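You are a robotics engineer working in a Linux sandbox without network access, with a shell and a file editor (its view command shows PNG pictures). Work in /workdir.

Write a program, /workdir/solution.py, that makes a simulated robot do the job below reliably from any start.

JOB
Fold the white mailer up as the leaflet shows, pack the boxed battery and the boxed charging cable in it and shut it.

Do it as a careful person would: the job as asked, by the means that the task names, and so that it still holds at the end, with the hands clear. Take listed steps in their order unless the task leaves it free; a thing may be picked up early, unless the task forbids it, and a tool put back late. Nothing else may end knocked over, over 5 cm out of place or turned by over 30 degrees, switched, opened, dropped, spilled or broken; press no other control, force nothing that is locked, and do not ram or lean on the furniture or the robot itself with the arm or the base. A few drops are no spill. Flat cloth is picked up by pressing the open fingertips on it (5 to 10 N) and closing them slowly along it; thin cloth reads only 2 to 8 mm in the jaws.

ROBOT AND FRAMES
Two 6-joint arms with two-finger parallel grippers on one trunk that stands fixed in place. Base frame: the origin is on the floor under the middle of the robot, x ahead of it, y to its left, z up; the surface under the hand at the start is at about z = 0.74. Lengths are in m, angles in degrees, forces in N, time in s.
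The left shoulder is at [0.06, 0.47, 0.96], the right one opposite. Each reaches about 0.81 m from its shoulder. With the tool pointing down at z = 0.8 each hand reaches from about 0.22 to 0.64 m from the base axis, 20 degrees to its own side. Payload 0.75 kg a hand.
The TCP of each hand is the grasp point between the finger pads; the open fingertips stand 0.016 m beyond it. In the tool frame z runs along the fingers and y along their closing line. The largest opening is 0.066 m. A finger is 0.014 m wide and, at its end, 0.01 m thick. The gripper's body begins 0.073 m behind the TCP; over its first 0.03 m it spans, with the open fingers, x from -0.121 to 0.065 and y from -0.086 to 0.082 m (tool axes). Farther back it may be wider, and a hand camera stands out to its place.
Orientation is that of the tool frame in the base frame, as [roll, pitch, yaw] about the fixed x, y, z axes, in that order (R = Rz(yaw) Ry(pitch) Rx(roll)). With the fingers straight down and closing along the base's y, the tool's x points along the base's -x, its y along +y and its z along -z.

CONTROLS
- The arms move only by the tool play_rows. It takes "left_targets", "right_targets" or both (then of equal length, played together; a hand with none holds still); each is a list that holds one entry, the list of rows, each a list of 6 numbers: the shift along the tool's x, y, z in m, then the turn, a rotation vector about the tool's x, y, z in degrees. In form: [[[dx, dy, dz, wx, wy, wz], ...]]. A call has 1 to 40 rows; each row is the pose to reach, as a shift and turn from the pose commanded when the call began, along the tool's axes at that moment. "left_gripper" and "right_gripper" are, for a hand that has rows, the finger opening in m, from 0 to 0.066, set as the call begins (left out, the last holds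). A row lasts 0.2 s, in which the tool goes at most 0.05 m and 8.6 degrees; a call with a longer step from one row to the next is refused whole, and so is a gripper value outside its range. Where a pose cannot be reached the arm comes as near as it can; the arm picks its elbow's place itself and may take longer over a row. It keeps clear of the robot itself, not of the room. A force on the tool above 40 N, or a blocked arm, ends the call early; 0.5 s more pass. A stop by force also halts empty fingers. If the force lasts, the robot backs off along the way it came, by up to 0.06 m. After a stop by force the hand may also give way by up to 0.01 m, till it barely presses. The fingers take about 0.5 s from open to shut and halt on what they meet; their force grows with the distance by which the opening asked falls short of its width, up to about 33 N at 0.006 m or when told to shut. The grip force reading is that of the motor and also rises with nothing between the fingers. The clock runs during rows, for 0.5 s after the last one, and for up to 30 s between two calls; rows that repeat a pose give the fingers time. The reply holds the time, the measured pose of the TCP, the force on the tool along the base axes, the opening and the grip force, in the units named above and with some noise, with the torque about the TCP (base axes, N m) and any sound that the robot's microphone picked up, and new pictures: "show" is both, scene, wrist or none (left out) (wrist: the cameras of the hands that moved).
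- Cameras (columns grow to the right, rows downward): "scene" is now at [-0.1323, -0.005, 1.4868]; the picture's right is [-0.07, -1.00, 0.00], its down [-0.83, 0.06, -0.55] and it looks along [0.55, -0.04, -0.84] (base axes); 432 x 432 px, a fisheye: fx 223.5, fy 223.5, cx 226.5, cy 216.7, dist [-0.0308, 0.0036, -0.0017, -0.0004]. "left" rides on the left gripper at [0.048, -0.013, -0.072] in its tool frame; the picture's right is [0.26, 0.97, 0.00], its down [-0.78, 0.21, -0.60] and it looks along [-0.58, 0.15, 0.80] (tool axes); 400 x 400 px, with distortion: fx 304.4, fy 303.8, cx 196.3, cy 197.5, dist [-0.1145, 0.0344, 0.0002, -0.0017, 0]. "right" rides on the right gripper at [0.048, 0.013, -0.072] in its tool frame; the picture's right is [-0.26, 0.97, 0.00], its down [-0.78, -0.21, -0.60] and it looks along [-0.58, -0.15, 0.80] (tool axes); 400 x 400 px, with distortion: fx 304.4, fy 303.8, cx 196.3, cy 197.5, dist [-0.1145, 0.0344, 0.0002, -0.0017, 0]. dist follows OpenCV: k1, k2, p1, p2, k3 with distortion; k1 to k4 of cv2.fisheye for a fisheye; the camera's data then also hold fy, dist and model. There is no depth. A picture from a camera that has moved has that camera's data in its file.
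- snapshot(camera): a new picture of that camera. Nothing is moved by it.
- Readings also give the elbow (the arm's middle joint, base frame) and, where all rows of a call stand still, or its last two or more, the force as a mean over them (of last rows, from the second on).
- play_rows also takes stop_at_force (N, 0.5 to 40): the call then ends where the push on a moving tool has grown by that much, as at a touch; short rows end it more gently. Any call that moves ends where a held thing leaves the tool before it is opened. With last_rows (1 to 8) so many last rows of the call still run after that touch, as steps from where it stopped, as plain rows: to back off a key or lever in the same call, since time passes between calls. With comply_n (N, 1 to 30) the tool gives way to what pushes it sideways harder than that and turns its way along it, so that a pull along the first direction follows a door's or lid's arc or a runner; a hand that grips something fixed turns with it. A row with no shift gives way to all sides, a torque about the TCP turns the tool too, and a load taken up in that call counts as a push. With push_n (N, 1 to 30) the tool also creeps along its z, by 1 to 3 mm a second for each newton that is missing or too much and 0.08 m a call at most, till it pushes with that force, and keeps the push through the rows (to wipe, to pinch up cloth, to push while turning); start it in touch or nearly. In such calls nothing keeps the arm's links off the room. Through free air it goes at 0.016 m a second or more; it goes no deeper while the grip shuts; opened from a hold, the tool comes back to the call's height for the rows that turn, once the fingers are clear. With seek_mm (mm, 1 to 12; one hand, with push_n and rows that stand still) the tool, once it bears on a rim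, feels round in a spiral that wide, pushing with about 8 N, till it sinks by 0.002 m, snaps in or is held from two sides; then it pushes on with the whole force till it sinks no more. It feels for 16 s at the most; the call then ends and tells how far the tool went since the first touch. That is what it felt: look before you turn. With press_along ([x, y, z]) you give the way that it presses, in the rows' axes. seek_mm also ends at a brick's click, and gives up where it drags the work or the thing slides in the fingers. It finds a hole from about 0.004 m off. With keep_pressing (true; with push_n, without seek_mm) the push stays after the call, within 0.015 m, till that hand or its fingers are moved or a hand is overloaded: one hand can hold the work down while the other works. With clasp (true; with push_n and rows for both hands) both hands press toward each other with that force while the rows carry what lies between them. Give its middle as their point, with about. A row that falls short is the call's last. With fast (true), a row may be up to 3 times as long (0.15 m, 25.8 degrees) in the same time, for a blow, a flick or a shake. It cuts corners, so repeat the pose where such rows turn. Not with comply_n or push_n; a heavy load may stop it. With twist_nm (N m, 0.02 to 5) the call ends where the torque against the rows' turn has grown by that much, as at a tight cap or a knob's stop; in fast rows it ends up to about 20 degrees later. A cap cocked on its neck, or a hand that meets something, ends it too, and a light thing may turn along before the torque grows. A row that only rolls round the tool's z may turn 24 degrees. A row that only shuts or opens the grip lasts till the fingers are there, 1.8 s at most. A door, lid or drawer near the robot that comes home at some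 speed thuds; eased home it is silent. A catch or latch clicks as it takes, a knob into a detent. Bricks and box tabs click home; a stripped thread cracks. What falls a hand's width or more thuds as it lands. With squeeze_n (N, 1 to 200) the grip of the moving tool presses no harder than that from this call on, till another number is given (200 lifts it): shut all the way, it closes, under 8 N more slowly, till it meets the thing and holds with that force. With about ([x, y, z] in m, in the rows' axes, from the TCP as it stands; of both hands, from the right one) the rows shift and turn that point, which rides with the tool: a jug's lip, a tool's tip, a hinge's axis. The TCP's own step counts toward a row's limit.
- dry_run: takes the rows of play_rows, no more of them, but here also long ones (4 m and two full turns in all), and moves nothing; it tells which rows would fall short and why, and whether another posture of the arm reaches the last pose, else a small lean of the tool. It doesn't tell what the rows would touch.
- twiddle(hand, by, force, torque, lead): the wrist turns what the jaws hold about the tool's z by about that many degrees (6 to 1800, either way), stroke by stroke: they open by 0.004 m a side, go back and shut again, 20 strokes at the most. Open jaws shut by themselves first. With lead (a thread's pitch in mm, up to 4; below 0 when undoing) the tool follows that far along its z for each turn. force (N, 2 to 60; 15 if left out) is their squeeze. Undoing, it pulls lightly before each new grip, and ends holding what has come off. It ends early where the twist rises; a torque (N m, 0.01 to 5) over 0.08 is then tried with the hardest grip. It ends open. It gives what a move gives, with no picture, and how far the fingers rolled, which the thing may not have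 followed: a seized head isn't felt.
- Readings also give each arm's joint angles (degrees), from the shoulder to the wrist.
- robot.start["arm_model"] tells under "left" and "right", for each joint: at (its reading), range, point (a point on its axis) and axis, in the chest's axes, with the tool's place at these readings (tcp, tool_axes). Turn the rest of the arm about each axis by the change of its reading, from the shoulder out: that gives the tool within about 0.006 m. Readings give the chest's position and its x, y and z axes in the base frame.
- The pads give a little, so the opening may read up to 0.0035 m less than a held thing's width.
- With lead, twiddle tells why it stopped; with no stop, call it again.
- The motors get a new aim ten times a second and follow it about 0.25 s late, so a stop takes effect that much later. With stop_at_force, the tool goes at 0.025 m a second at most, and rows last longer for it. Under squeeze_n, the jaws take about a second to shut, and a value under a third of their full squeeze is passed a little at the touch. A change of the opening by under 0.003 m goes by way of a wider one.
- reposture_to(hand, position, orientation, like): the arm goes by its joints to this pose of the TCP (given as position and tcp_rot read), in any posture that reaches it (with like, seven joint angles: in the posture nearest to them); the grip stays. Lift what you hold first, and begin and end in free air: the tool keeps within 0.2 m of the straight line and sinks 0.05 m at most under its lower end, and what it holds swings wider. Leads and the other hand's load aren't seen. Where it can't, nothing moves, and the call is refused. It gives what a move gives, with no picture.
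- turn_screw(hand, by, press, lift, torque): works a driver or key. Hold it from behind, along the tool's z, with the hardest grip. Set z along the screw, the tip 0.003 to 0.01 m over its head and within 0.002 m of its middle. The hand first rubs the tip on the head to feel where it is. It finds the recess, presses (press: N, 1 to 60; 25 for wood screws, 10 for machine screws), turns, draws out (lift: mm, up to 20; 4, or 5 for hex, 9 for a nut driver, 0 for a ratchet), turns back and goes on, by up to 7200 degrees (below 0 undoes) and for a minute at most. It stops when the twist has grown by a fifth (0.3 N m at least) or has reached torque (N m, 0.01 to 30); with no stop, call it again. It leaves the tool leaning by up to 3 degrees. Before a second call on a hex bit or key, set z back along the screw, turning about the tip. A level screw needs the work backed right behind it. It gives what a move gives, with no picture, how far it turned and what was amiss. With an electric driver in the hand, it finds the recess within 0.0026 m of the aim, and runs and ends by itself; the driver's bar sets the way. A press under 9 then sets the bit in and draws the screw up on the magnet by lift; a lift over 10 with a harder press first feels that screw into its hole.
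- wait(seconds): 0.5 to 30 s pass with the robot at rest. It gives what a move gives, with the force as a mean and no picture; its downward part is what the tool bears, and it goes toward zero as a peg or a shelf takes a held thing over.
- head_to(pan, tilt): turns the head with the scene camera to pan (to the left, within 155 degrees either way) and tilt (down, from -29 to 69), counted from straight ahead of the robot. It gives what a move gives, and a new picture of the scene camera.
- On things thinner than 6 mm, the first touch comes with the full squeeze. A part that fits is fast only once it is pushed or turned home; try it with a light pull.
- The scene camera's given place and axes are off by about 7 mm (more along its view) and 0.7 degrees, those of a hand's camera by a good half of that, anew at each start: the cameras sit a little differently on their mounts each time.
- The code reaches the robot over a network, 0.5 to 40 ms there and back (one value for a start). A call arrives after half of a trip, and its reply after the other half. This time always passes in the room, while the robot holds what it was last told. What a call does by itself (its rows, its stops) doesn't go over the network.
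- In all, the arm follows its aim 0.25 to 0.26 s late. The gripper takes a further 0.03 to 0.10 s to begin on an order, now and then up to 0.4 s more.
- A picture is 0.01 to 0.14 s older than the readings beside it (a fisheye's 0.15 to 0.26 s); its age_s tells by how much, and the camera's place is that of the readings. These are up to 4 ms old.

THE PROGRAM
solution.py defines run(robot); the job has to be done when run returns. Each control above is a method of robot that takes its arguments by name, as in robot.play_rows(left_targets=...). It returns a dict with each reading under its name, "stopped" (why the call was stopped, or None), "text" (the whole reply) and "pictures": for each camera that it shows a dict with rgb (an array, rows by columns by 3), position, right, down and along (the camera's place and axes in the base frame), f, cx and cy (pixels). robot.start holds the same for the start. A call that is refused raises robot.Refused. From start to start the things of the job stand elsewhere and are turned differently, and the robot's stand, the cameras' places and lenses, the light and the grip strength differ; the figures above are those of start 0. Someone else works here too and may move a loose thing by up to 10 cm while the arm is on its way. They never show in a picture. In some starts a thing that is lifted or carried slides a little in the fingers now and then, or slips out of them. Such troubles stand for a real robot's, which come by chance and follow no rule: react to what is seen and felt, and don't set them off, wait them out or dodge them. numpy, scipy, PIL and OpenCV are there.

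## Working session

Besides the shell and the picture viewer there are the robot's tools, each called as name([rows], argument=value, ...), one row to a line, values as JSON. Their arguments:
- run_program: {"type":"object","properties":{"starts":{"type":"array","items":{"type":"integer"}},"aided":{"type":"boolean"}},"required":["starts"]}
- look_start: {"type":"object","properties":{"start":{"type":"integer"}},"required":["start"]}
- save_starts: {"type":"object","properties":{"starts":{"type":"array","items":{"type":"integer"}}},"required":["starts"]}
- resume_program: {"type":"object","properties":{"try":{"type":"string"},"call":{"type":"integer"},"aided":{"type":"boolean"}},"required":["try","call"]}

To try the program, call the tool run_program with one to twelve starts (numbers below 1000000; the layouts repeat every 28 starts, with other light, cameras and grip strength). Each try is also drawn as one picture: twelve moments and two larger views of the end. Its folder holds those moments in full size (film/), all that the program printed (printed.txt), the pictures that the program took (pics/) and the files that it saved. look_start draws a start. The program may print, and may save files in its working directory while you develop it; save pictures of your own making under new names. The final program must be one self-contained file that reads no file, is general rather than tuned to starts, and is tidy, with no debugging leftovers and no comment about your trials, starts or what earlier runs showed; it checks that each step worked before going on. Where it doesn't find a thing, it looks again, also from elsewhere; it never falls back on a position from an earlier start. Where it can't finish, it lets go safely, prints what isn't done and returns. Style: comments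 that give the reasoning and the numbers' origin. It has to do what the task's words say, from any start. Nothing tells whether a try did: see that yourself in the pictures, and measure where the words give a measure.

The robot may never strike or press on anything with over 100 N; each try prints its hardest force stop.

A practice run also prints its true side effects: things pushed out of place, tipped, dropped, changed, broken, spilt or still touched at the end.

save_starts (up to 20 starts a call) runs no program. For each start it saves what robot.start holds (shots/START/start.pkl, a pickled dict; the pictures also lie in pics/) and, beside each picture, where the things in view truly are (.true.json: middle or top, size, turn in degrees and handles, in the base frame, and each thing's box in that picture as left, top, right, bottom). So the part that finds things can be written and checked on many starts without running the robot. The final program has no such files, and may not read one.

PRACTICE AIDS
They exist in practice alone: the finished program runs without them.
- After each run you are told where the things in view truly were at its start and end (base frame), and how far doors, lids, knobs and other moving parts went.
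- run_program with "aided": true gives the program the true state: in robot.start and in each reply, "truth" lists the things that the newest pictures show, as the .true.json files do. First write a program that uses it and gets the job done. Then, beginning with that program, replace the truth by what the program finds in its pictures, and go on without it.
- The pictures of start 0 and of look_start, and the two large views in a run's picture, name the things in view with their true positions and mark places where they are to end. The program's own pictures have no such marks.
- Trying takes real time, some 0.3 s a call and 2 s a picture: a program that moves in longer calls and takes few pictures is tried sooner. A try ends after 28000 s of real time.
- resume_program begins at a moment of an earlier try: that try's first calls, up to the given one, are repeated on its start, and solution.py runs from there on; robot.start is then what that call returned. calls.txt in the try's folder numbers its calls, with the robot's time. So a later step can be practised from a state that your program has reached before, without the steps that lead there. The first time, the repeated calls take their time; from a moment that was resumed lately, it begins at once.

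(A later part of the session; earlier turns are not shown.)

View /workdir/runs/085_start531427/film.png

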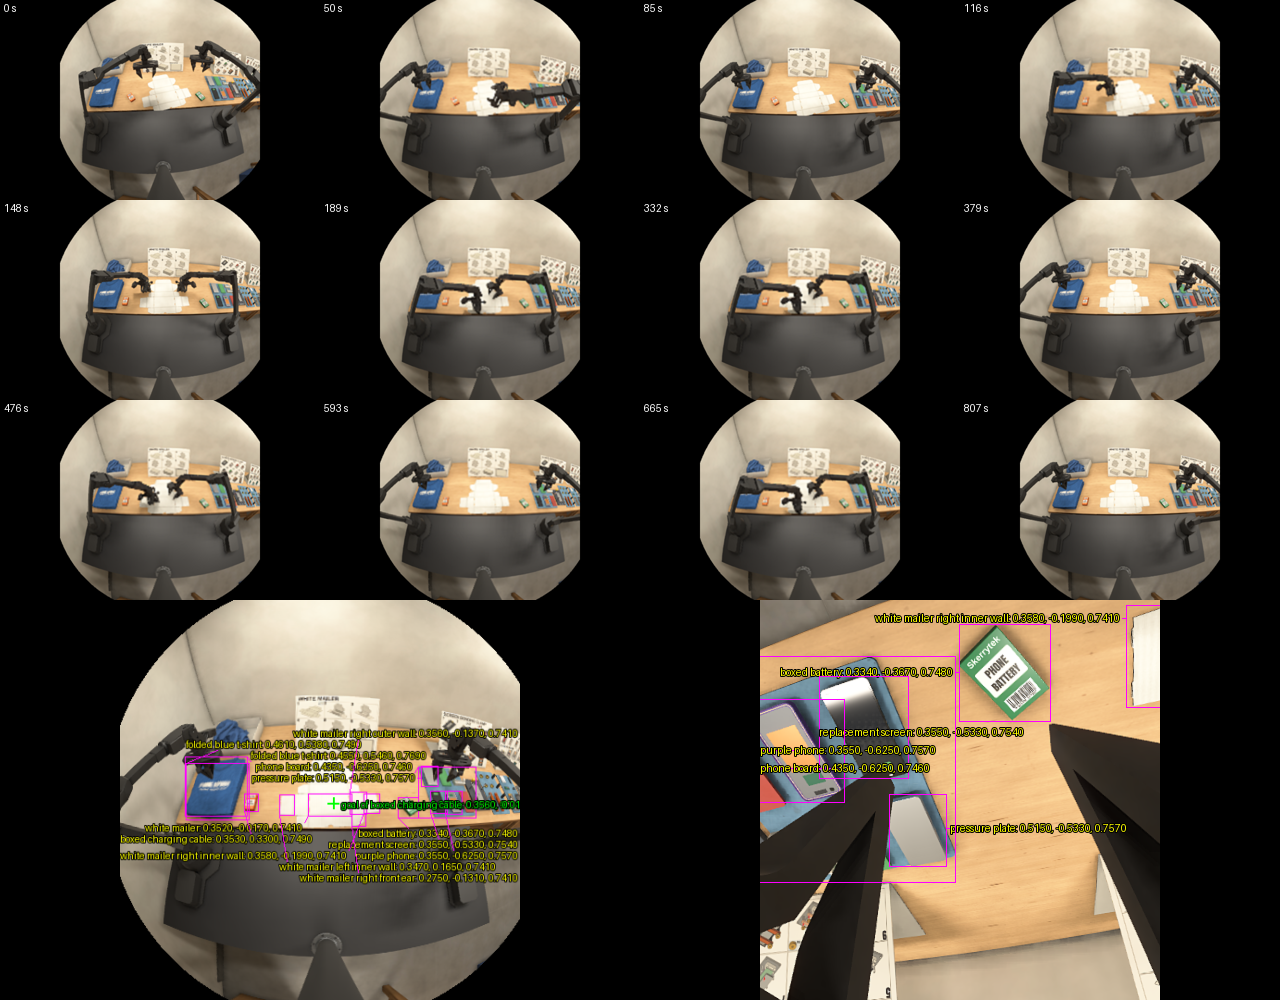

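```bash
cd /workdir; cat m/fold.py
```

```text
# ---------------------------------------------------------------- laying out
def set_up(job):
    """Finds the flat mailer, calibrates the arms and the head's camera on it and chooses its working place."""
    for h in HANDS:
        job.rig.reposture(h, PARK[h])
    job.rig.call('head_to', pan=0, tilt=HEAD_TILT)
    job.sight()
    for _ in range(3):
        before = job.place
        place = calibrate(job)
        job.sight()
        # The calibration holds only if the blank lay still throughout.
        if place is not None and max(abs(job.place - before)) < 2.5:
            job.scene_error, job.place = mailer_pose(place) @ inv(mailer_pose(job.place)), place
            # Both hands reach all folds with the floor's middle at x = 330 to 375, and folding draws it some 12 mm toward
            # the robot. The finger that lifts the front wall (its edge is at 112) needs 13 mm of table before it.
            job.home = np.array([np.clip(table_edge(job.scene()) + 125, 350, 362), 0, -90.])
            audit(job, f'set up, home {job.home} scene error {place - before}')
            return
    raise Failed('the hand cameras did not make out the flat mailer')


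def dragging(job, h, goal):
    """The path of a fingertip that is pressed on the blank on its way to the goal, at the spot with the most room."""
    def path(x, y, side, back):
        R = turn(Z * job.home[2]) @ tilt(h, side, back, 0)
        return [pose(apply(mailer_pose(p), [h * x, y, CARD + tip_reach(R, Z)]), R) for p in np.linspace(job.place, goal, 6)]

    def merit(poses):
        return min(job.room(h, T, 0) for T in poses[::5] + [shifted(poses[0], Z * 25)])
    paths = [path(*spot, *lean) for lean in ((18, 0), (26, -12), (34, -24))
             for spot in ((120, 85), (120, 0), (180, 0), (75, 85))]
    return max(paths, key=lambda poses: min(merit(poses), 40) + min(joint_room(ik(h, T)) for T in poses).clip(max=9) * 10)


def square_up(job):
    """Slides the flat blank to its working place under two fingertips."""
    for attempt in range(8):
        clear_way(job)
        if all(abs(job.place - job.home) < [6, 8, 2.5]):
            return
        start = job.place
        # The fingertips grip the card hardly better than the table does, so a remainder is overshot.
        goal = start + (job.home - start) * (1.25 if attempt else 1)
        paths = {h: dragging(job, h, goal) for h in HANDS}
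        for h in HANDS:
            job.travel(h, shifted(paths[h][0], Z * 25), 0)
        job.sight()
        # The fingers come down only if the blank still lies where it did before they set out.
        if max(abs(job.place - start)) < 12:
            job.rig.move({h: [shifted(paths[h][0], Z * z) for z in (8, 3, 0)] for h in HANDS}, step=8)
            job.rig.move({h: paths[h][0] for h in HANDS}, push={h: -5 * Z for h in HANDS}, rest=2)
            job.rig.move({h: paths[h][1:] for h in HANDS}, step=5)
            job.rig.move({h: [paths[h][-1], shifted(paths[h][-1], Z * 25)] for h in HANDS}, push={h: 0 * Z for h in HANDS})
            job.place = goal
        job.park(*HANDS)
        job.sight()
        audit(job, 'dragged')
    raise Failed('the flat mailer would not slide')


# ---------------------------------------------------------------- folding
def keyed(knots, step=9):
    """Rows at even steps of the first column, interpolated between the knots."""
    knots = np.array(knots, float)
    return [knots[0]] + [k for a, b in zip(knots, knots[1:]) for k in np.linspace(a, b, int(abs(b[0] - a[0]) / step) + 2)[1:]]


def leading(R, p, direction, opening=0):
    """Pose that puts the outer edge of the finger that leads in this direction at p."""
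    return pose(p - R[:, 1] * (10 + opening / 2) * np.sign(R[:, 1] @ direction), R)


def lifting(h, name, across, knots, sink=0):
    """Poses along an arc about a panel's hinge, `across` mm along that hinge, with a finger's outer edge leading. knots:
    angle, radius, the hand's three tilt angles."""
    _, hinge, away, _ = PANELS[name]
    return [leading(tilt(h, *lean), hinge + across * abs(np.cross(away, Z)) + radius * (away * cos(angle) + Z * sin(angle))
                    + CARD / 2 * (away * sin(angle) - Z * cos(angle)) - Z * sink, -away)
            for angle, radius, *lean in keyed(knots)]


def catch_edge(job, h, name, across, length, lean, slant=0):
    """The fingertips are too blunt to get under flat card, but one that is pressed against its edge lifts it by friction.
    Puts the finger on the table before the edge of a panel of this length and leaves it pressing on that edge. Returns how
    far under the model's table the finger has to be aimed. slant: mm along the edge for each mm that it slides toward it."""
    def at(angle, radius, sink):
        return lifting(h, name, across + slant * max(radius + 2, 0), [(angle, length + radius, *lean)], sink)[0]
    job.approach(h, at(0, 8, 0), 0, Z * 15)
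    # The edge is only 1.8 mm high, so the table is felt for: aimed 4 mm into it, the finger stops on it.
    job.move({h: at(0, 8, 4)}, step=5)
    sink = at(0, 8, 0)[2, 3] - job.where(h)[2, 3] + 1
    if sink < -6:
        raise Failed('something lies under the finger')
    # Aimed 7 mm past the edge, the soft arm presses a few newtons. A first short lift leaves the crease a little open, so
    # that the edge meets the finger well above its very tip the second time.
    job.move({h: [at(0, radius, sink) for radius in (8, -2, -7)]}, step=3)
    job.move({h: [at(a, -7, sink) for a in (11, 22, 33, 44)]}, step=6, rest=3)
    audit(job, f'pass1 {name} sink {sink:.1f}', h)
    job.move({h: [at(36, 8, sink), at(18, 9, sink)] + [at(0, radius, sink - 1) for radius in (7, -2, -6)]}, step=6)
    return sink - 1


def pinching(folds, name, x, y, pitch, flip):
    """Pose of a hand that holds a panel at this point of the flat blank, its fingers lying in the panel's plane. pitch: 0
    from the panel's side, 90 from its far end; flip: which finger is on the inside."""
    z = -np.array([np.sign(x) * cos(pitch), sin(pitch), 0])
    return frames(folds)[name] @ pose([x, y, CARD / 2], np.c_[np.cross(Z * flip, z), Z * flip, z])


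def pinch(job, h, T, opening, squeeze=200):
    """Shuts the fingers on a panel and tells whether they hold it."""
    job.approach(h, T, opening, -T[:3, 2] * 45)
    job.move({h: T}, step=7)
    job.rig.grip({h: 0}, squeeze_n=squeeze)
    audit(job, f'pinch w{job.rig.width(h):.1f}', -h)
    # Empty jaws read up to 0.2 mm, jaws with card 0.6 mm or more.
    if job.rig.width(h) < 0.4:
        unpinch(job, h)
        return False
    return True


def unpinch(job, h):
    job.rig.grip({h: 26}, squeeze_n=200)
    job.let_go(h, -job.aim(h)[:3, 2] * 45)


def swept(name, angles):
    """Guesses for Job.look: one panel at each of these angles."""
    return [{name: a} for a in angles]


def raise_front(job):
    """The right hand holds the floor down while a left finger lifts the front wall and bends it over to 150 degrees."""
    h, angles = LEFT, swept('front', range(1, 100, 5))
    job.look(h, angles)
    job.hold(RIGHT, 57, 44, (25, 15, 211), 56)
    for _ in range(4):
        job.look(h, angles)
        if job.folds['front'] > 72:
            # The hinge's stop at 150 degrees allows no more than this at rest.
            job.folds['front'] = min(job.folds['front'], 86)
            return raise_back_ear(job)
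        sink = catch_edge(job, h, 'front', -45, 58, (4, 24, 0))
        up = [(0, 50, 4, 24, 0), (45, 50, 10, 10, 0), (75, 44, 15, -4, 3)]
        over = [up[-1], (110, 44, 22, -2, 3), (152, 46, 29, 2, 3)]
        job.move({h: lifting(h, 'front', -45, up, sink)}, step=5, rest=0)
        job.move({h: lifting(h, 'front', -45, over)}, step=6)
        job.rig.wait(6)
        audit(job, 'front peak', h)
        job.move({h: lifting(h, 'front', -45, over[:0:-1] + [(62, 48, 15, -4, 3)])}, step=8)
        # The ears have met the flat side flaps on the way and stay bent back a little.
        job.folds.update({'front': 86, ('front ear', LEFT): -9, ('front ear', RIGHT): -9})
        job.let_go(h, np.array([0, -10, 40]))
    raise Failed('the front wall would not come up')


def raise_back_ear(job):
    """The back wall has no free edge, as the lid hangs on it. So its ear is bent up to 62 degrees, to serve as a handle."""
    h, ear = LEFT, ('back ear', LEFT)
    for _ in range(4):
        job.look(h, swept(ear, range(1, 90, 5)))
        if job.folds[ear] > 48:
            return job.let_go(RIGHT)
        sink = catch_edge(job, h, ear, 76, 48.6, (-5, -8, 95))
        up = [(0, 41, -5, -8, 95), (45, 41, 3, -5, 100), (75, 35, 12, -3, 105), (112, 36, 24, -1, 110)]
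        job.move({h: lifting(h, ear, 76, up, sink)}, step=4.5)
        job.rig.wait(5)
        job.move({h: lifting(h, ear, 76, [up[-1], (40, 40, 20, -1, 110)], sink)}, step=8)
        job.folds[ear] = 62
        job.let_go(h, np.array([-20, 0, 40]))
    raise Failed('an ear of the back wall would not come up')


def raise_back(job):
    """The right hand holds the side flap down while the left one takes the back wall by its ear and bends it over."""
    h, ear = LEFT, ('back ear', LEFT)

    def path(*knots):
        return [pinching({'back': wall, ear: angle}, ear, -88.4 - 28, 53.6 + 46, pitch, -1)
                for wall, angle, pitch in keyed(knots, 7)]
    # Wall angle, ear angle and pitch of the fingers. The ear is turned outward as the wall comes over, which keeps the hand
    # off the card. It is aimed 13 degrees past the hinge's stop, since ear and grip give way.
    over = [(70, 28, 41), (105, -40, 40), (163, -70, 29)]
    for _ in range(4):
        job.look(h, swept('back', range(1, 100, 4)))
        if job.folds['back'] > 78:
            return
        job.hold(RIGHT, 180, 0, (24, 0, 0), WIDEST, 17)
        wall = job.folds['back']
        start = (wall, job.folds[ear], np.interp(wall, (0, 70), (23, 41)))
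        if pinch(job, h, path(start)[0], 26, 15):
            job.move({h: path(start, *(knot for knot in over if knot[0] > wall))}, step=5)
            job.rig.wait(6)
            audit(job, 'back peak', RIGHT)
            job.move({h: path(*over[:0:-1], (93, 10, 41))}, step=5)
            job.folds.update({'back': 87, ear: -12, ('back ear', RIGHT): -9})
            unpinch(job, h)
        job.let_go(RIGHT)
        job.park(RIGHT)
    raise Failed('the back wall would not come up')


def front_grip(h, x, lean):
    """Pose of a hand that holds the upright front wall 20 mm deep."""
    return pose([h * x, -53.6, 38], tilt(h, lean, 0, 0))


def hold_front(job, h, x=52, lean=30):
    """Takes the front wall where it leans and sets it upright. Held so, it is the stop that the side wall closes on."""
    T = front_grip(h, x, lean)
    for _ in range(3):
        if pinch(job, h, shifted(T, -Y * 46 * cos(job.folds['front'])), 30):
            job.move({h: T}, step=2)
            job.rig.steady(h)
            job.folds['front'] = 89
            return
        job.look(h)
    raise Failed('the fingers missed the front wall')


def bring_home(job):
    """Puts the mailer back in its working place if it has crept or been moved out of the hands' reach. It is taken by the
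    front wall or, once the bent tuck flap hangs over that, by a side wall."""
    def merit(option):
        (h, T), cloud = option, job.cloud()
        return min(job.room(h, job.world(T), 30, cloud[cloud[:, 2] > TABLE + 65]), job.room(h, mailer_pose(job.home) @ T, 30),
                   10 * job.rig.arm[h].spare(job.world(shifted(T, -T[:3, 2] * 45))))
    off = job.place - job.home
    # Once the wings are folded, the hands have more room toward the robot.
    slack = [35, 24, 11] if job.folds['wing', RIGHT] > 60 and off[0] < 0 else [15, 20, 9]
    if np.linalg.norm(off / slack) < 1 or job.folds['lid'] > 30:
        return
    if job.folds['front'] < 60:
        return square_up(job)
    clear_way(job)
    if job.folds['tuck'] < 20:
        grips = [(h, x, lean) for h in HANDS for x, lean in ((52, 30), (52, 12), (24, 6))]
        h, x, lean = max(grips, key=lambda grip: merit((grip[0], front_grip(*grip))))
        hold_front(job, h, x, lean)
    else:
        h, T = max(((h, pose([h * 88.3, -32, 44], tilt(h, 0, back, 90))) for h in HANDS for back in (-37, -41, -45)), key=merit)
        if merit((h, T)) < 0 or not pinch(job, h, T, 30):
            job.look(h)
            raise Failed('a side wall could not be taken')
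    job.rig.move({h: [mailer_pose(place) @ job.aim(h) for place in np.linspace(job.place, job.home, 6)]}, step=5)
    job.place = job.home
    unpinch(job, h)
    job.park(h)


def overfold(job, h, name, path, peak, way_in, way_out):
    """Pushes a panel past its place, holds it there till the crease has set and lets it come back. path gives the pushing
    hand's pose at each angle."""
    start = min(job.folds[name] - 18, -22)
    job.approach(h, path(start), 0, way_in)
    job.move({h: [path(a) for a, in keyed([[start], [peak]], 10)]}, step=7)
    job.rig.wait(5)
    audit(job, f'peak {name}', h, -h)
    job.move({h: [path(a) for a, in keyed([[peak], [66]], 10)]}, step=10, rest=0)
    job.move({h: shifted(job.aim(h), way_out)})
    job.folds[name] = 88


def fold_ears(job, h):
    """Folds both ears of one side in. They have to rest at 80 degrees or more, or they block the side wall."""
    # Where on the ear to push, the hand's tilt at the start and at the end, and the angle to aim at.
    for wall, sign, along, up, first, last, peak in (('back', 1, 35, 33, (52, -14, 155), (52, -19, 153), 160),
                                                     ('front', -1, 36, 27, (39, -1, 65), (44, -1, 66), 154)):
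        ear = (wall + ' ear', h)

        def path(a):
            R = tilt(h, *np.add(first, np.subtract(last, first) * max(a, 0) / 147))
            folds = {wall: np.interp(a, (0, 90), (job.folds[wall], 92)), ear: a}
            return pushing(folds, ear, h * (88.4 + along), sign * (53.6 + up), R)
        overfold(job, h, ear, path, peak, np.array([h * 15, 0, 20]), np.array([h * 25, 0, 25]))


def side(h, outer, top, inner):
    """The fold angles of one side flap."""
    return {('outer', h): outer, ('top', h): top, ('inner', h): inner}


def polar(h, angle, radius, y):
    """A point on an arc about the side wall's hinge."""
    return np.array([h * (90.7 + radius * cos(angle)), y, CARD / 2 + radius * sin(angle)])


def raise_side(job, h):
    """Lifts the side flap by its end, gets the finger under it and sweeps it past upright. It comes back to about 50
    degrees."""
    def sweep(*knots):
        return [leading(tilt(h, *lean), polar(h, a, r, -8), -h * X) for a, r, *lean in keyed(knots)[1:]]
    end = ('inner', h)
    # Sliding straight in, the table's friction would bend the soft arm downward and wedge the finger. By the joints'
    # stiffness that effect vanishes at 35 degrees to the straight way.
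    sink = catch_edge(job, h, end, -8, 56.4, (-8, -8, 90), slant=0.7)
    up = [(0, 50, -8, -8, 90), (25, 50, 4, -4, 90), (45, 47, 19, 0, 90), (62, 39, 32, 0, 90)]
    job.move({h: lifting(h, end, -8, up, sink)}, step=5)
    job.move({h: sweep((23, 88, 32, 0, 90), (60, 88, 36, 0, 88), (108, 88, 44, -4, 82))}, step=8)
    job.rig.wait(4)
    audit(job, 'side peak', h)
    job.move({h: sweep((108, 88, 44, -4, 82), (54, 92, 34, 0, 88), (42, 122, 30, 0, 90))}, step=12)
    job.folds.update(side(h, 49, 6, 14))


def nudge_back(job, h):
    """Sets the back wall upright by a push on the lid's wing. If it leans out, its ears stand too high for the side wall to
    roll over them."""
    def path(*angles):
        return [pushing({'back': a}, ('wing', h), h * 114, 185, tilt(h, 35, 8, 175)) for a, in keyed(np.c_[list(angles)], 4)]
    job.approach(h, path(72)[0], 0, np.array([h * 15, 5, 10]))
    job.move({h: path(72, 97)}, step=6, rest=3)
    job.move({h: path(97, 76)}, step=8)
    job.folds['back'] = 88


def astride(h, x, z, lean=0, opening=0):
    """Pose of a hand over the side wall with its outer finger's inside at x. The locked wall's middle is at x = 88."""
    return pose([h * (x - opening / 2 * cos(lean)), -4, z + opening / 2 * sin(lean)], tilt(h, lean, -3, -90))


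def roll_in(job, h):
    """Rolls the inner wall over the ears. Left to itself the flap would bend at the wrong one of the top's two creases."""
    def lead(x, z, lean, opening=0):
        return leading(tilt(h, lean, -3, -90), np.array([h * x, -4, z]), -h * X, opening)

    def arc(opening, *knots):
        return [leading(tilt(h, lean, -3, -90), polar(h, a, r, -4), -h * X, opening) for a, r, lean in keyed(knots)]

    def push(inward, down):
        return {h: mailer_pose(job.place)[:3, :3] @ [-h * inward, 0, -down]}
    wide = 42
    # The shut fingers stand the flap up against the held front wall.
    job.approach(h, lead(170, 40, 14), 0, np.array([h * 8, 0, 30]))
    job.move({h: lead(170, 40, 14)}, rest=0)
    job.move({h: arc(0, (30, 74, 14), (60, 70, 15), (94, 68, 8))}, step=6)
    # A stroke inward and down, within 10 mm of the upper crease, bends that crease, and holding it for 4 s sets it.
    job.move({h: lead(82, 66, 0)}, step=2, push=push(5, 4), rest=4)
    job.move({h: lead(79, 61, -8)}, step=2, push=push(4, 8), rest=4)
    job.move({h: lead(79, 60, -8)}, step=2, push=push(2, 10), rest=22)
    audit(job, 'stroke', h)
    job.move({h: lead(79, 61, -5)}, push=push(0, 0))
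    job.move({h: [lead(95, 75, 0), lead(120, 105, 10)]}, step=6)
    # The open hand brings the wall up again, its inner finger leading the inner wall's end over the ears, and comes down
    # astride of both walls.
    job.move({h: lead(122, 88, 19, wide)}, grip={h: wide}, step=8, rest=2)
    job.move({h: arc(wide, (66, 76, 19), (80, 69, 19), (115, 66, 19))}, step=5)
    job.move({h: [astride(h, 91, 40, 15, wide), astride(h, 91, 19, 3, wide)]}, step=3, push=push(2, 0))
    audit(job, 'astride', h)


def seat(job, h):
    """Pinches the rolled-over wall and strokes it down till its two tabs have clicked into the floor."""
    rig = job.rig
    # The full grip lays the inner wall flat; under a light one the fingers slide and only draw it down. Further rounds take
    # it higher up, for a longer stroke.
    for top, squeeze in ((18, 3), (26, 5), (26, 8), (26, 3)):
        job.move({h: astride(h, 88, top)}, step=4, push={h: 0 * Z})
        rig.grip({h: 0}, squeeze_n=200)
        audit(job, f'shut w{rig.width(h):.1f}', h)
        rig.grip({h: 0}, rest=6, squeeze_n=squeeze)
        job.move({h: astride(h, 88, 14)}, push={h: -4 * Z}, step=1, rest=3)
        rig.grip({h: 24}, squeeze_n=200)
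        if rig.clicks >= 2:
            break
    job.move({h: [astride(h, 88, 20), astride(h, 88, 110)]}, push={h: 0 * Z})
    job.folds.update(side(h, 90, 90, 90))


def fold_side(job, h):
    """Ears in, side wall up, inner wall rolled over and locked. A look before each part tells which one is due."""
    states = [side(h, 90, 90, 90)] + [side(h, outer, top, inner) for outer in (0, 15, 30, 40, 50, 60)
                                      for top, inner in ((0, 0), (5, 15), (5, 35), (55, 15), (55, 35), (55, 60))]
    hold_front(job, -h)
    for _ in range(5):
        job.look(h, states)
        outer = job.folds['outer', h]
        # An unlocked wall may stand upright too, so both tabs must have been heard as well.
        if outer > 80 and job.rig.clicks >= 2:
            job.rig.clicks = 0
            job.folds.update({(name, h): 90 for name in ('outer', 'top', 'inner', 'front ear', 'back ear')})
            unpinch(job, -h)
            job.park(-h)
            job.look(h)
            return
        if outer < 30:
            fold_ears(job, h)
            raise_side(job, h)
        elif outer < 80:
            if job.folds['outer', -h] < 80:
                nudge_back(job, h)
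            roll_in(job, h)
            seat(job, h)
        else:
            job.approach(h, astride(h, 88, 50), 24, Z * 40)
            seat(job, h)
    raise Failed(f'the {NAME[h]} side wall would not lock')


# ---------------------------------------------------------------- shutting
def tuck_grip(job, h, lid, tuck):
    """Pose of a hand that holds the tuck flap from its end, 29 mm deep."""
    return pinching({'back': job.folds['back'], 'lid': lid, 'tuck': tuck}, 'tuck', h * 35, 215.5 + 24, 71, h)


def hold_tuck(job, h):
    """Takes the tuck flap where it was seen or else, as it shows poorly against the leaflet, where a bent one rests."""
    for tuck in (job.folds['tuck'], 28, 55):
        if pinch(job, h, tuck_grip(job, h, job.folds['lid'], tuck), 50):
            job.folds['tuck'] = tuck
            return
        job.look(h)
    raise Failed('the fingers missed the tuck flap')


def fold_wing(job, h):
    """One hand holds the open lid by its tuck flap while the other bends the wing so far that it stays inside the walls."""
    wing = ('wing', h)

    def path(a):
        R = tilt(h, *np.add((48, 20, 178), np.array((12, -35, -7)) * max(a, 0) / 160))
        return pushing({'back': job.folds['back'], wing: a}, wing, h * (82.3 + 36), 111.6 + 60, R)
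    for _ in range(4):
        job.park(h)
        job.look(-h, swept(wing, range(1, 100, 10)))
        if job.folds[wing] > 70:
            return
        hold_tuck(job, -h)
        job.rig.steady(-h)
        overfold(job, h, wing, path, 162, np.array([h * 30, 5, 15]), np.array([h * 25, 0, 10]))
        job.folds[wing] = 94
        unpinch(job, -h)
    raise Failed(f'the {NAME[h]} wing would not stay folded')


def back_up(job):
    """Sets the left fingertips against the back wall, so that the light mailer can neither slide nor tip backward."""
    T = pushing({'back': job.folds['back'] + 1}, 'back', -47, 53.6 + 45, tilt(LEFT, 56, 24, 180))
    if gap(job.aim(LEFT), T)[0] > 15:
        job.approach(LEFT, T, 0, np.array([-18, 16, 12]))
    job.move({LEFT: T}, step=4, push={LEFT: 0 * Z})
    job.rig.steady(LEFT)


def bend_tuck(job):
    """Creases the tuck flap to rest at 58 degrees. That makes it yield before the lid does when the lid is shut, yet leaves
    it the spring with which it holds on to the front wall."""
    h = RIGHT

    def path(*knots):
        return [tuck_grip(job, h, lid, tuck) for tuck, lid in keyed(knots, 6)]
    for _ in range(3):
        back_up(job)
        job.look(h)
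        hold_tuck(job, h)
        job.rig.press(h, -2 * Z)
        job.move({h: path((job.folds['tuck'], 0), (100, 0))}, step=7)
        job.rig.wait(5)
        audit(job, f'tuck peak w{job.rig.width(h):.1f}', h, -h)
        held = job.rig.width(h) > 0.4
        # It is let go with the lid where that rests; a lid that sprang after the fingers would be caught by them.
        job.move({h: path((100, 0), (60, max(job.folds['lid'], 0)))}, step=7, push={h: 0 * Z})
        job.folds['tuck'] = 55
        unpinch(job, h)
        if held:
            return
    raise Failed('the tuck flap slid out of the fingers')


def lid_hand(lean):
    """Orientation of the hand that shuts the lid, its closing line toward the front and the way from a fingertip's lower edge
    to its middle. It works at x = -25: beside the front wall's notch and nearly opposite the left hand."""
    R = turn(X * -lean) @ tilt(RIGHT, 20, 0, 180)
    return R, R[:, 1] * np.sign(-R[1, 1]), 7 * R[:, 0] * np.sign(R[2, 0])


def lower_lid(job, wide):
    """The tuck flap clears the front wall only if it is bent by 100 degrees or more when the lid passes 65. So the open jaws
    go astride of the crease between the two, the front finger bending the flap while the hand draws the lid down."""
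    def on_tuck(lid, tuck, lean):
        (R, forward, up), edge = lid_hand(lean), 10 * (lid + tuck + lean < 90)
        p = on_panel({'back': 86, 'lid': lid + 4, 'tuck': tuck}, 'tuck', -25, 215.5 + 30 + edge)[0]
        return pose(p - forward * (wide / 2 + edge) + up, R)
    # Progress, the lid's angle from upright (the back wall rests 4 degrees short of that), tuck angle and the hand's lean.
    knots = [(0, -3, 32, -10), (20, -3, 52, -8), (55, 5, 85, 0), (83, 30, 95, 0), (107, 47, 110, 0), (131, 66, 112, -18)]
    start = job.folds['lid'] - 3 if job.folds['lid'] > 12 else -3
    path = [on_tuck(max(lid, start), tuck, lean) for _, lid, tuck, lean in keyed(knots, 6)]
    job.approach(RIGHT, path[0], wide, Z * 8)
    job.move({RIGHT: path}, step=5.5)
    audit(job, 'lid 66', RIGHT)


def press_lid(job, wide):
    """The rear finger presses the lid home until the front one rests on the rim, and holds it there for the crease to set."""
    def on_lid(lid, lean):
        R, forward, up = lid_hand(lean)
        return pose(on_panel({'back': 86, 'lid': lid + 4}, 'lid', -25, 215.5 - 40)[0] + forward * wide / 2 + up, R)
    path = [on_lid(*knot) for knot in keyed([(66, -18), (76, -2), (90, -2)], 3)]
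    if gap(job.aim(RIGHT), path[0])[0] > 60:
        job.approach(RIGHT, path[0], wide)
    job.move({RIGHT: path}, step=4)
    job.rig.press(RIGHT, -5 * Z)
    job.rig.wait(8)
    audit(job, 'pressed', RIGHT)
    job.let_go(RIGHT, Z * 60)
    job.folds.update({'lid': 94, 'tuck': 86})


def open_lid(job):
    """Stands the lid up again after its tuck flap has come down outside the front wall. The flap then sticks out about level,
    where it can be taken from the side."""
    def path(first, last):
        return [pinching({**job.folds, 'lid': lid, 'tuck': 38}, 'tuck', 58, 215.5 + 30, 8, -1)
                for lid, in keyed([[first], [last]], 6)]
    if pinch(job, RIGHT, path(job.folds['lid'], 0)[0], 44):
        job.rig.press(RIGHT, -3 * Z)
        job.move({RIGHT: path(job.folds['lid'], -12)}, step=6)
        job.rig.wait(5)
        audit(job, 'reopened', RIGHT)
        job.move({RIGHT: path(-12, 6)}, step=6, push={RIGHT: 0 * Z})
        job.folds.update({'lid': 6, 'tuck': 38})
        unpinch(job, RIGHT)


def shut_lid(job):
    """Shuts the lid. It stays down only with the tuck flap inside; otherwise it springs back to 58 degrees."""
    states = [{'lid': lid, 'tuck': tuck} for lid in range(1, 96, 6) for tuck in (32, 55, 70, 85)]
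    # With this opening the rear finger just meets the lid when the front one has bent the flap far enough.
    wide, creased = 43, True
    for _ in range(8):
        job.look(RIGHT, states)
        if job.folds['lid'] + job.folds['back'] > 173:
            return job.let_go(LEFT, np.array([-18, 16, 12]))
        back_up(job)
        job.look(RIGHT)
        if job.folds['lid'] > 68:
            press_lid(job, wide)
        elif job.folds['lid'] > 25:
            open_lid(job)
            creased = False
        elif not creased:
            bend_tuck(job)
            creased = True
        else:
            lower_lid(job, wide)
            press_lid(job, wide)
    raise Failed('the lid did not stay shut')
```

```bash
cd /workdir; cat m/job.py m/main.py m/rig.py; ls runs/085_start531427/pics | grep png | tr '\n' ' '
```

```text
# ---------------------------------------------------------------- the job
# At this tilt the head's camera sees the whole table.
HEAD_TILT = 56


class Job:
    """What is known of the mailer and the boxes, and moves in the mailer's frame. home: the mailer's working place."""

    def __init__(self, robot):
        self.rig = Rig(robot)
        self.place, self.home, self.folds = None, None, dict.fromkeys(PANELS, 0)
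        # Width, length and height as measured on the boxes; the width is what the jaws close on.
        self.items = [Item('battery', (52, 84, 16), RIGHT), Item('cable', (46, 80, 18), LEFT)]
        self.scene_error = np.eye(4)

    def world(self, T):
        return mailer_pose(self.place) @ np.array(T)

    def where(self, h):
        """The hand's true pose in the mailer's frame."""
        return inv(mailer_pose(self.place)) @ self.rig.tip(h)

    def aim(self, h):
        return inv(mailer_pose(self.place)) @ self.rig.arm[h].aim()

    def move(self, targets, **options):
        return self.rig.move({h: self.world(T) for h, T in targets.items()}, **options)

    def cloud(self):
        """Points all over the mailer, in the base frame."""
        F = frames(self.folds)
        return np.concatenate([apply(mailer_pose(self.place) @ F[name], P) for name, P in PANEL_POINTS.items()])

    def clearance(self, h, q, opening, cloud=None):
        """The hand's room to the other hand, the platform (the robot refuses poses within 20 mm of it), the leaflet (it
        stands beyond x = 630 and leans away) and its joint limits. With a cloud of points, also to these and of the fingers
        to the table."""
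        T = fk(h, q + self.rig.arm[h].zero)
        fingers, body = hand_points(T, opening)
        P, told = np.r_[fingers, body], np.concatenate(hand_points(fk(h, q), opening))
        other = np.concatenate(hand_points(self.rig.arm[-h].aim(), self.rig.arm[-h].opening))
        room = min(np.min(hand_distance(T, opening, other)) - 3, body[:, 2].min() - TABLE - 10,
                   2 * (np.hypot(*np.maximum(told[:, ::2] - PLATFORM, 0).T).min() - 15),
                   (630 + 0.3 * np.clip(P[:, 2] - TABLE, 0, None) - P[:, 0]).min(), 10 * joint_room(q) + 20)
        if cloud is None:
            return room
        return min(np.min(hand_distance(T, opening, cloud), initial=room), fingers[:, 2].min() - TABLE)

    def room(self, h, T, opening, cloud=None):
        return self.clearance(h, ik(h, T) - self.rig.arm[h].zero, opening, cloud)

    def travel(self, h, T, opening=None, **options):
        """Through free air to a pose in the base frame: by the shortest way over poses backed off from both ends and above
        the parking place. Legs are checked only when a shortest way uses them."""
        arm = self.rig.arm[h]
        opening = arm.opening if opening is None else opening
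        cloud = np.concatenate([self.cloud()] + [item.faces()[1] for item in self.items if item.place is not None])
        if opening < arm.opening:
            self.rig.grip({h: opening}, rest=1)
        start, goal = arm.q, arm.joints(T)
        ends = [self.clearance(h, q, arm.opening, cloud) for q in (start, goal)]

        def free(a, b):
            for q in np.linspace(a, b, int(abs(b - a).max() / 3) + 3)[1:]:
                tip = fk(h, q)
                # 25 mm of room, but less near the ends, which lie close to the work.
                need = min(25, *(room - 3 + 0.15 * gap(tip, fk(h, end))[0] for room, end in zip(ends, (start, goal))))
                if self.clearance(h, q, arm.opening, cloud) < need:
                    return False
            return True

        def backed(T):
            poses = [shifted(T, d * way) for d in (40, 90, 150) for way in (-T[:3, 2], Z, unit(Z - h * Y), -h * Y)]
            return [q for q in (ik(h, P) - arm.zero for P in poses) if joint_room(q) > 0]
        nodes = np.array([start, goal] + backed(arm.aim()) + backed(T)
                         + [ik(h, PARK[h]) * [1, 1, 1, 1, 1, 0] + [0, 0, 0, 0, 0, a] for a in (-140, -45, 50, 140)])
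        cost, checked = abs((nodes[:, None] - nodes) * [3, 3, 3, 1, 1, 0.7]).max(2) + 10, set()
        while True:
            length, before = dijkstra(cost, indices=0, return_predecessors=True)
            if np.isinf(length[1]):
                raise Failed(f'no free way for the {NAME[h]} hand')
            route = [1]
            while route[0]:
                route.insert(0, before[route[0]])
            for a, b in zip(route, route[1:]):
                if (a, b) not in checked and not free(nodes[a], nodes[b]):
                    cost[a, b] = cost[b, a] = np.inf
                    break
                checked.add((a, b))
            else:
                break
        reply = self.rig.swing({h: list(nodes[route[1:]])}, **options)
        if opening > arm.opening:
            self.rig.grip({h: opening}, rest=1)
        return reply

    def approach(self, h, T, opening, way=Z * 25):
        """To the point from which the pose T is to be entered."""
        self.travel(h, self.world(shifted(T, way)), opening)

    def hold(self, h, x, y, lean, opening=0, force=12):
        """Presses the fingertips on the flat card. Open, they also keep it from turning."""
        R = tilt(h, *lean)
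        T = pose([h * x, y, CARD + tip_reach(R, Z, opening)], R)
        self.approach(h, T, opening)
        self.move({h: [shifted(T, Z * 8), shifted(T, Z * 3), T]}, step=8, rest=0)
        self.rig.press(h, -force * Z)

    def let_go(self, h, way=Z * 25):
        self.rig.press(h, 0 * Z)
        self.move({h: shifted(self.aim(h), way)})

    def park(self, *hands):
        for h in hands:
            if gap(self.rig.arm[h].aim(), PARK[h])[0] > 1:
                self.travel(h, PARK[h])

    def scene(self):
        view = View(self.rig.call('snapshot', camera='scene')['pictures']['scene'])
        view.camera = self.scene_error @ view.camera
        return view

    def scenes(self):
        """Pictures of the head's camera: straight ahead and, for as long as more are asked for, turned aside."""
        yield self.scene()
        for pan in (20, -20):
            self.rig.call('head_to', pan=pan, tilt=50)
            view = self.scene()
            self.rig.call('head_to', pan=0, tilt=HEAD_TILT)
            yield view

    def sight(self, guesses=()):
        """Finds the mailer anywhere on the table with the head's camera, to a few mm."""
        near, yaws = (350, 0), range(-180, 180, 3)
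        if self.place is not None:
            near, yaws = self.place[:2], self.place[2] + np.arange(-45, 46, 3)
        for view in self.scenes():
            for guess in [{}, *guesses[::len(guesses) // 5 + 1]]:
                folds = {**self.folds, **guess}
                score, place = find_mailer(view, folds, near, yaws)
                found = fit_mailer(view, place, folds, [], (5, 4, 4))
                say('sight', round(score, 2), found and (found[0], round(found[2].share, 2)))
                # Up to 40 % of the outline may border on the leaflet, the table's edge or a hand instead of on wood.
                if found and score > 0.35 and found[2].share > 0.5:
                    self.place, self.folds = found[:2]
                    return
        raise Failed('the mailer is not to be seen')

    def look(self, h, guesses=()):
        """Measures the mailer's place and its folds with hand h's camera, to 1 or 2 mm, and returns the picture. It tries
        two viewpoints, and both again after a search with the head."""
        expected = self.place
        for attempt, (x, y, z, spin) in enumerate([(130, -40, 185, 150), (150, -20, 215, 165)] * 2):
            if attempt == 2:
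                self.sight(guesses)
                # Twice the head camera's error: the step then has to begin anew, from the working place.
                if any(abs(self.place - expected) > [20, 20, 10]):
                    raise Failed('the mailer has been moved')
            self.travel(h, self.world(pose([h * x, y, z], tilt(h, 0, 0, spin))), WIDEST)
            view = self.rig.view(h)
            found = fit_mailer(view, self.place, self.folds, guesses, (24, 12, 6, 3))
            found = audit_look(self, h, view, guesses, found)
            if found and found[2].share > 0.55 and max(found[2].doubt[:3]) < 2:
                self.place, self.folds = found[:2]
                return view
        raise Failed('the mailer does not look as it should')


# ---------------------------------------------------------------- the whole job
def withdraw(job):
    """Lets go of whatever the hands hold, a box where it was taken, and takes them out of the way."""
    rig = job.rig
    for h in HANDS:
        try:
            rig.resync(h)
            for item in job.items:
                if item.hand == h and item.place is None and item.taken is not None and holds(job, item):
                    job.travel(h, shifted(item.taken, Z * 28))
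                    rig.move({h: item.taken}, step=8)
                    release(job, item)
            if rig.arm[h].opening == 0 and rig.width(h) > 0.4:
                rig.grip({h: min(rig.width(h) + 20, WIDEST)}, squeeze_n=200)
            T = rig.arm[h].aim()
            if gap(T, PARK[h])[0] > 50:
                rig.move({h: shifted(T, -T[:3, 2] * 45)}, step=8)
        except Failed as trouble:
            print(f'Letting go with the {NAME[h]} hand: {trouble}')
    for h in HANDS:
        try:
            job.park(h)
        except Failed as trouble:
            print(f'Parking the {NAME[h]} hand: {trouble}')


STEPS = [('find the mailer', set_up), ('lay it straight', square_up), ('raise the front wall', raise_front),
         ('raise the back wall', raise_back),
         ('lock the left side', lambda job: fold_side(job, LEFT)), ('lock the right side', lambda job: fold_side(job, RIGHT)),
         ('pack the battery', lambda job: pack(job, job.items[0])), ('pack the cable', lambda job: pack(job, job.items[1])),
         ('fold the right wing', lambda job: fold_wing(job, RIGHT)), ('fold the left wing', lambda job: fold_wing(job, LEFT)),
         ('bend the tuck flap', bend_tuck), ('shut the lid', shut_lid), ('take the hands away', lambda job: job.park(*HANDS))]


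def carry_out(job, title, step):
    """Up to three attempts at a step. Each step begins with a look, so it goes on from whatever state the last one left."""
    for attempt in range(3):
        try:
            if job.home is not None:
                if attempt and job.folds['outer', RIGHT] < 80:
                    clear_way(job)
                bring_home(job)
            step(job)
            return True
        # A picture with nothing usable in it, such as one that a hand fills, makes the fits raise a ValueError.
        except (Failed, ValueError) as trouble:
            print(f'Trying to {title}: {trouble}.')
            note_trouble(job, trouble)
            withdraw(job)
    return False


def run(robot):
    job = Job(robot)
    for done, (title, step) in enumerate(STEPS):
        if not carry_out(job, title, step):
            print('Not done: ' + ', '.join(title for title, _ in STEPS[done:]) + '.')
            return
    print('The mailer is folded, packed and shut.')


# ---------------------------------------------------------------- motion
class Failed(Exception):
    """A step did not work out."""


# The joints are springs. Their stiffness (N m per radian, turned into N mm per degree) is the motors' torque over the
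# difference between commanded and read angle.
STIFFNESS = np.radians([80, 130, 220, 20, 50, 10]) * 1000
# Parked hands are out of each other's way and leave the head's camera a free view of the work.
PARK = {h: pose([300, -400 * h, 985], DOWN) for h in HANDS}
WIDEST = 66


def droop(q):
    """How far each joint sags under the arm's weight and how far its friction holds it back, in degrees. The sag follows
    the levers of upper arm, forearm and hand; the friction grows with the load. The factors are a least-squares fit to the
    difference between commanded and read angles."""
    upper, fore = sin(q[1] + 11.3), sin(q[1] + q[2])
    hand = fore * cos(q[4]) + cos(q[1] + q[2]) * sin(q[4]) * cos(q[3])
    sag = np.array([0, 1.03 * upper + .8 * fore + .17 * hand, .37 * fore, -.48 * fore * sin(q[4]) * sin(q[3]), 0, 0])
    return sag, np.array([.15, .58, .33, .12, .26, .2]) + [0, .41, .3, .26, 0, 0] * abs(sag)


def jacobian(h, q):
    """The fingertips' way in mm per radian of each joint."""
    tip = fk(h, q)[:3, 3]
    return np.array([fk(h, q + 0.01 * e)[:3, 3] - tip for e in np.eye(6)]).T / np.radians(0.01)


class Arm:
    """What is asked of one arm. q: the joint readings aimed at; force: what the fingertips are to press with; command: the
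    pose that the robot is told for that; lag: the side (-1 to 1) on which each joint's friction holds; zero, mount: the
    errors of the joint readings and of the camera's seat."""

    def __init__(self, h):
        self.h = h
        self.zero, self.mount = np.zeros(6), np.zeros(6)
        self.opening = WIDEST

    def adopt(self, command, q):
        """Takes over a pose that the robot was sent to by other means than rows."""
        self.command, self.q, self.pulled, self.force = command, q, q, np.zeros(3)
        sag, friction = droop(q)
        self.lag = np.clip((ik(self.h, command) + sag - q) / friction, -1, 1)

    def aim(self):
        """The true pose that the hand is meant to have."""
        return fk(self.h, self.q + self.zero)

    def spare(self, T):
        return joint_room(ik(self.h, T) - self.zero)

    def joints(self, T):
        if self.spare(T) < 0:
            say('unreachable', ik(self.h, T), T[:3, 3])
            raise Failed(f'the {NAME[self.h]} hand cannot reach a pose')
        return ik(self.h, T) - self.zero

    def command_for(self, q, force):
        """The pose to command so that the soft joints come to rest at q and press with this force. The force readings carry
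        up to 15 N of friction, so a light push is better set through the springs than by them."""
        pulled = q + (jacobian(self.h, q).T @ force / STIFFNESS if force.any() else 0)
        self.lag = np.clip(self.lag + (pulled - self.pulled) / 0.1, -1, 1)
        self.q, self.pulled, self.force = q, pulled, force
        sag, friction = droop(q)
        return fk(self.h, pulled - sag + friction * self.lag)


class Rig:
    """Both arms, moved in true poses in the base frame."""

    def __init__(self, robot):
        self.robot, self.last = robot, robot.start
        self.arm = {h: Arm(h) for h in HANDS}
        self.clicks = 0

    def call(self, name, **args):
        """Calls the robot, keeps its readings and counts the clicks that its microphone hears."""
        try:
            reply = getattr(self.robot, name)(**args)
        except self.robot.Refused as refusal:
            raise Failed(str(refusal))
        note_call(self, name, reply)
        if 'left_position' in reply:
            self.last = reply
        self.clicks += ''.join(re.findall('heard:.*', reply['text'])).count('click')
        return reply

    def read_pose(self, h):
        R = Rotation.from_euler('xyz', self.last[NAME[h] + '_tcp_rot'], degrees=True).as_matrix()
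        return pose(np.array(self.last[NAME[h] + '_position']) * 1000, R) @ inv(TCP)

    def read_joints(self, h):
        return ik(h, self.read_pose(h))

    def tip(self, h):
        """The hand's true pose, by the calibrated readings."""
        return fk(h, self.read_joints(h) + self.arm[h].zero)

    def width(self, h):
        return self.last[NAME[h] + '_gripper_width'] * 1000

    def reposture(self, h, T):
        """Rows are relative to the robot's commanded pose; this sets that pose to a known one."""
        tcp = T @ TCP
        self.call('reposture_to', hand=NAME[h], position=(tcp[:3, 3] / 1000).tolist(),
                  orientation=Rotation.from_matrix(tcp[:3, :3]).as_euler('xyz', degrees=True).tolist(),
                  like=list(self.last[NAME[h] + '_joint angles']))
        self.arm[h].adopt(T, self.read_joints(h))

    def resync(self, h):
        """Aims the arm at where it is, without any push."""
        arm = self.arm[h]
        arm.pulled, arm.lag = self.read_joints(h), np.zeros(6)
        self.reposture(h, arm.command_for(arm.pulled, np.zeros(3)))

    def play(self, paths, rest=1, grip=None, **options):
        """paths: for each hand a list of (joints, force), one entry per row. The last is repeated `rest` times."""
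        count, first = max(map(len, paths.values())) + rest, 0
        check_hands(self, paths, grip)
        while first < count:
            args, last = dict(options), min(count, first + 40)
            states = {h: [dict(vars(self.arm[h]))] for h in HANDS}
            for h, path in paths.items():
                arm = self.arm[h]
                origin, rows = inv(arm.command @ TCP), []
                for i in range(first, last):
                    T = arm.command_for(*path[min(i, len(path) - 1)])
                    shift, angle = gap(arm.command @ TCP, T @ TCP)
                    # A row may go 50 mm and 8.6 degrees at most.
                    arm.command = between(arm.command, T, 1 / max(1, shift / 46, angle / 8.3))
                    step = origin @ arm.command @ TCP
                    rows.append(np.r_[step[:3, 3] / 1000, turn_of(step[:3, :3])].tolist())
                    states[h].append(dict(vars(arm)))
                args[NAME[h] + '_targets'] = [rows]
                if grip and h in grip and first == 0:
                    args[NAME[h] + '_gripper'] = grip[h] / 1000
            reply = self.call('play_rows', **args)
            if reply['stopped']:
                # A stop resets the commanded poses, so they are set again: after a collision four rows back along the way.
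                # 'The held thing left the tool' also comes when card slides out from between the fingers on purpose; then
                # the rows go on, and it is the grip's width that tells whether a box was lost.
                row = re.search(r'row (\d+)', reply['stopped'])
                row, harmless = int(row[1]) if row else last - first, 'left the tool' in reply['stopped']
                for h in HANDS:
                    state = states[h][int(np.clip(row if harmless else row - 4, 0, len(states[h]) - 1))]
                    self.reposture(h, state['command'])
                    vars(self.arm[h]).update(state)
                last = first + row
            for h in grip or ():
                self.arm[h].opening = grip[h]
            if reply['stopped'] and not harmless:
                raise Failed(reply['stopped'])
            first = last
        return reply

    def move(self, targets, step=12, push=None, **options):
        """Straight lines through the poses given for each hand, `step` mm a row. push: for each hand the force to press
        with from now on."""
        targets = {h: [T] if np.ndim(T) == 2 else T for h, T in targets.items()}
        at = {h: self.arm[h].aim() for h in targets}
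        force = {h: np.array((push or {}).get(h, self.arm[h].force), float) for h in targets}
        paths = {h: [] for h in targets}
        for k in range(max(map(len, targets.values()))):
            to = {h: poses[min(k, len(poses) - 1)] for h, poses in targets.items()}
            shift, angle = np.max([gap(at[h], to[h]) for h in targets], 0)
            rows = int(np.ceil(max(shift / step, angle / 5.5, 0.5) - 0.01))
            for h in targets:
                paths[h] += [(self.arm[h].joints(between(at[h], to[h], (i + 1) / rows)), force[h]) for i in range(rows)]
            at = to
        return self.play(paths, **options)

    def swing(self, routes, **options):
        """Through the joint positions given for each hand, evenly in the joints and slower at each end."""
        paths = {}
        for h, route in routes.items():
            paths[h] = []
            for a, b in zip([self.arm[h].q] + route, route):
                poses = [fk(h, q) for q in np.linspace(a, b, 11)]
                shift, angle = 10 * np.max([gap(A, B) for A, B in zip(poses, poses[1:])], 0)
                rows = int(max(shift / 35, angle / 7)) + 1
                paths[h] += [(a + (b - a) * min(1, (i + 1) / (rows + 0.3)), np.zeros(3)) for i in range(rows + 1)]
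        reply = self.play(paths, **options)
        for h in routes:
            arm = self.arm[h]
            shift, angle = gap(self.tip(h), arm.aim())
            # Sag and friction are known to about 3 mm; a greater miss means that the robot cut a row short.
            if shift > 4 or angle > 2:
                say('RESYNC', h, shift, angle)
                q = arm.q
                self.reposture(h, arm.command)
                reply = self.play({h: [(q, np.zeros(3))]}, **options)
        return reply

    def press(self, h, force):
        """Builds up or takes away a push where the hand is."""
        arm = self.arm[h]
        return self.play({h: [(arm.q, f) for f in np.linspace(arm.force, force, 5)[1:]]}, rest=0)

    def steady(self, h):
        """Makes a hand hold the mailer still and lightly down. The allowance for friction is taken out, because under it
        the joints would creep on along their last way."""
        self.press(h, -2 * Z)
        self.arm[h].lag = np.zeros(6)
        self.play({h: [(self.arm[h].q, self.arm[h].force)]}, rest=0)

    def grip(self, openings, rest=4, **options):
        return self.play({h: [(self.arm[h].q, self.arm[h].force)] for h in openings}, rest, openings, **options)

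    def wait(self, seconds):
        return self.call('wait', seconds=seconds)

    def view(self, h):
        arm, picture = self.arm[h], self.call('snapshot', camera=NAME[h])['pictures'][NAME[h]]
        return View(picture, hand_camera(h, self.read_joints(h), arm.zero, arm.mount))
000_left.png 000_right.png 000_scene.png 003_scene.png 004_scene.png 005_left.png 007_left.png 009_left.png 011_left.png 012_left.png 014_left.png 016_left.png 019_right.png 021_right.png 023_right.png 024_right.png 026_right.png 027_right.png 031_scene.png 032_scene.png 035_scene.png 036_scene.png 037_scene.png 038_scene.png 040_left.png 042_left.png 059_scene.png 065_scene.png 074_scene.png 075_scene.png 076_scene.png 080_scene.png 088_scene.png 089_scene.png 090_scene.png 091_scene.png 092_scene.png 095_left.png 102_left.png 121_left.png 139_left.png 156_left.png 178_scene.png 179_scene.png 182_left.png 187_left.png 204_left.png 221_left.png 238_left.png 259_scene.png 260_scene.png 263_left.png 268_left.png 284_left.png 301_left.png 317_left.png 
```

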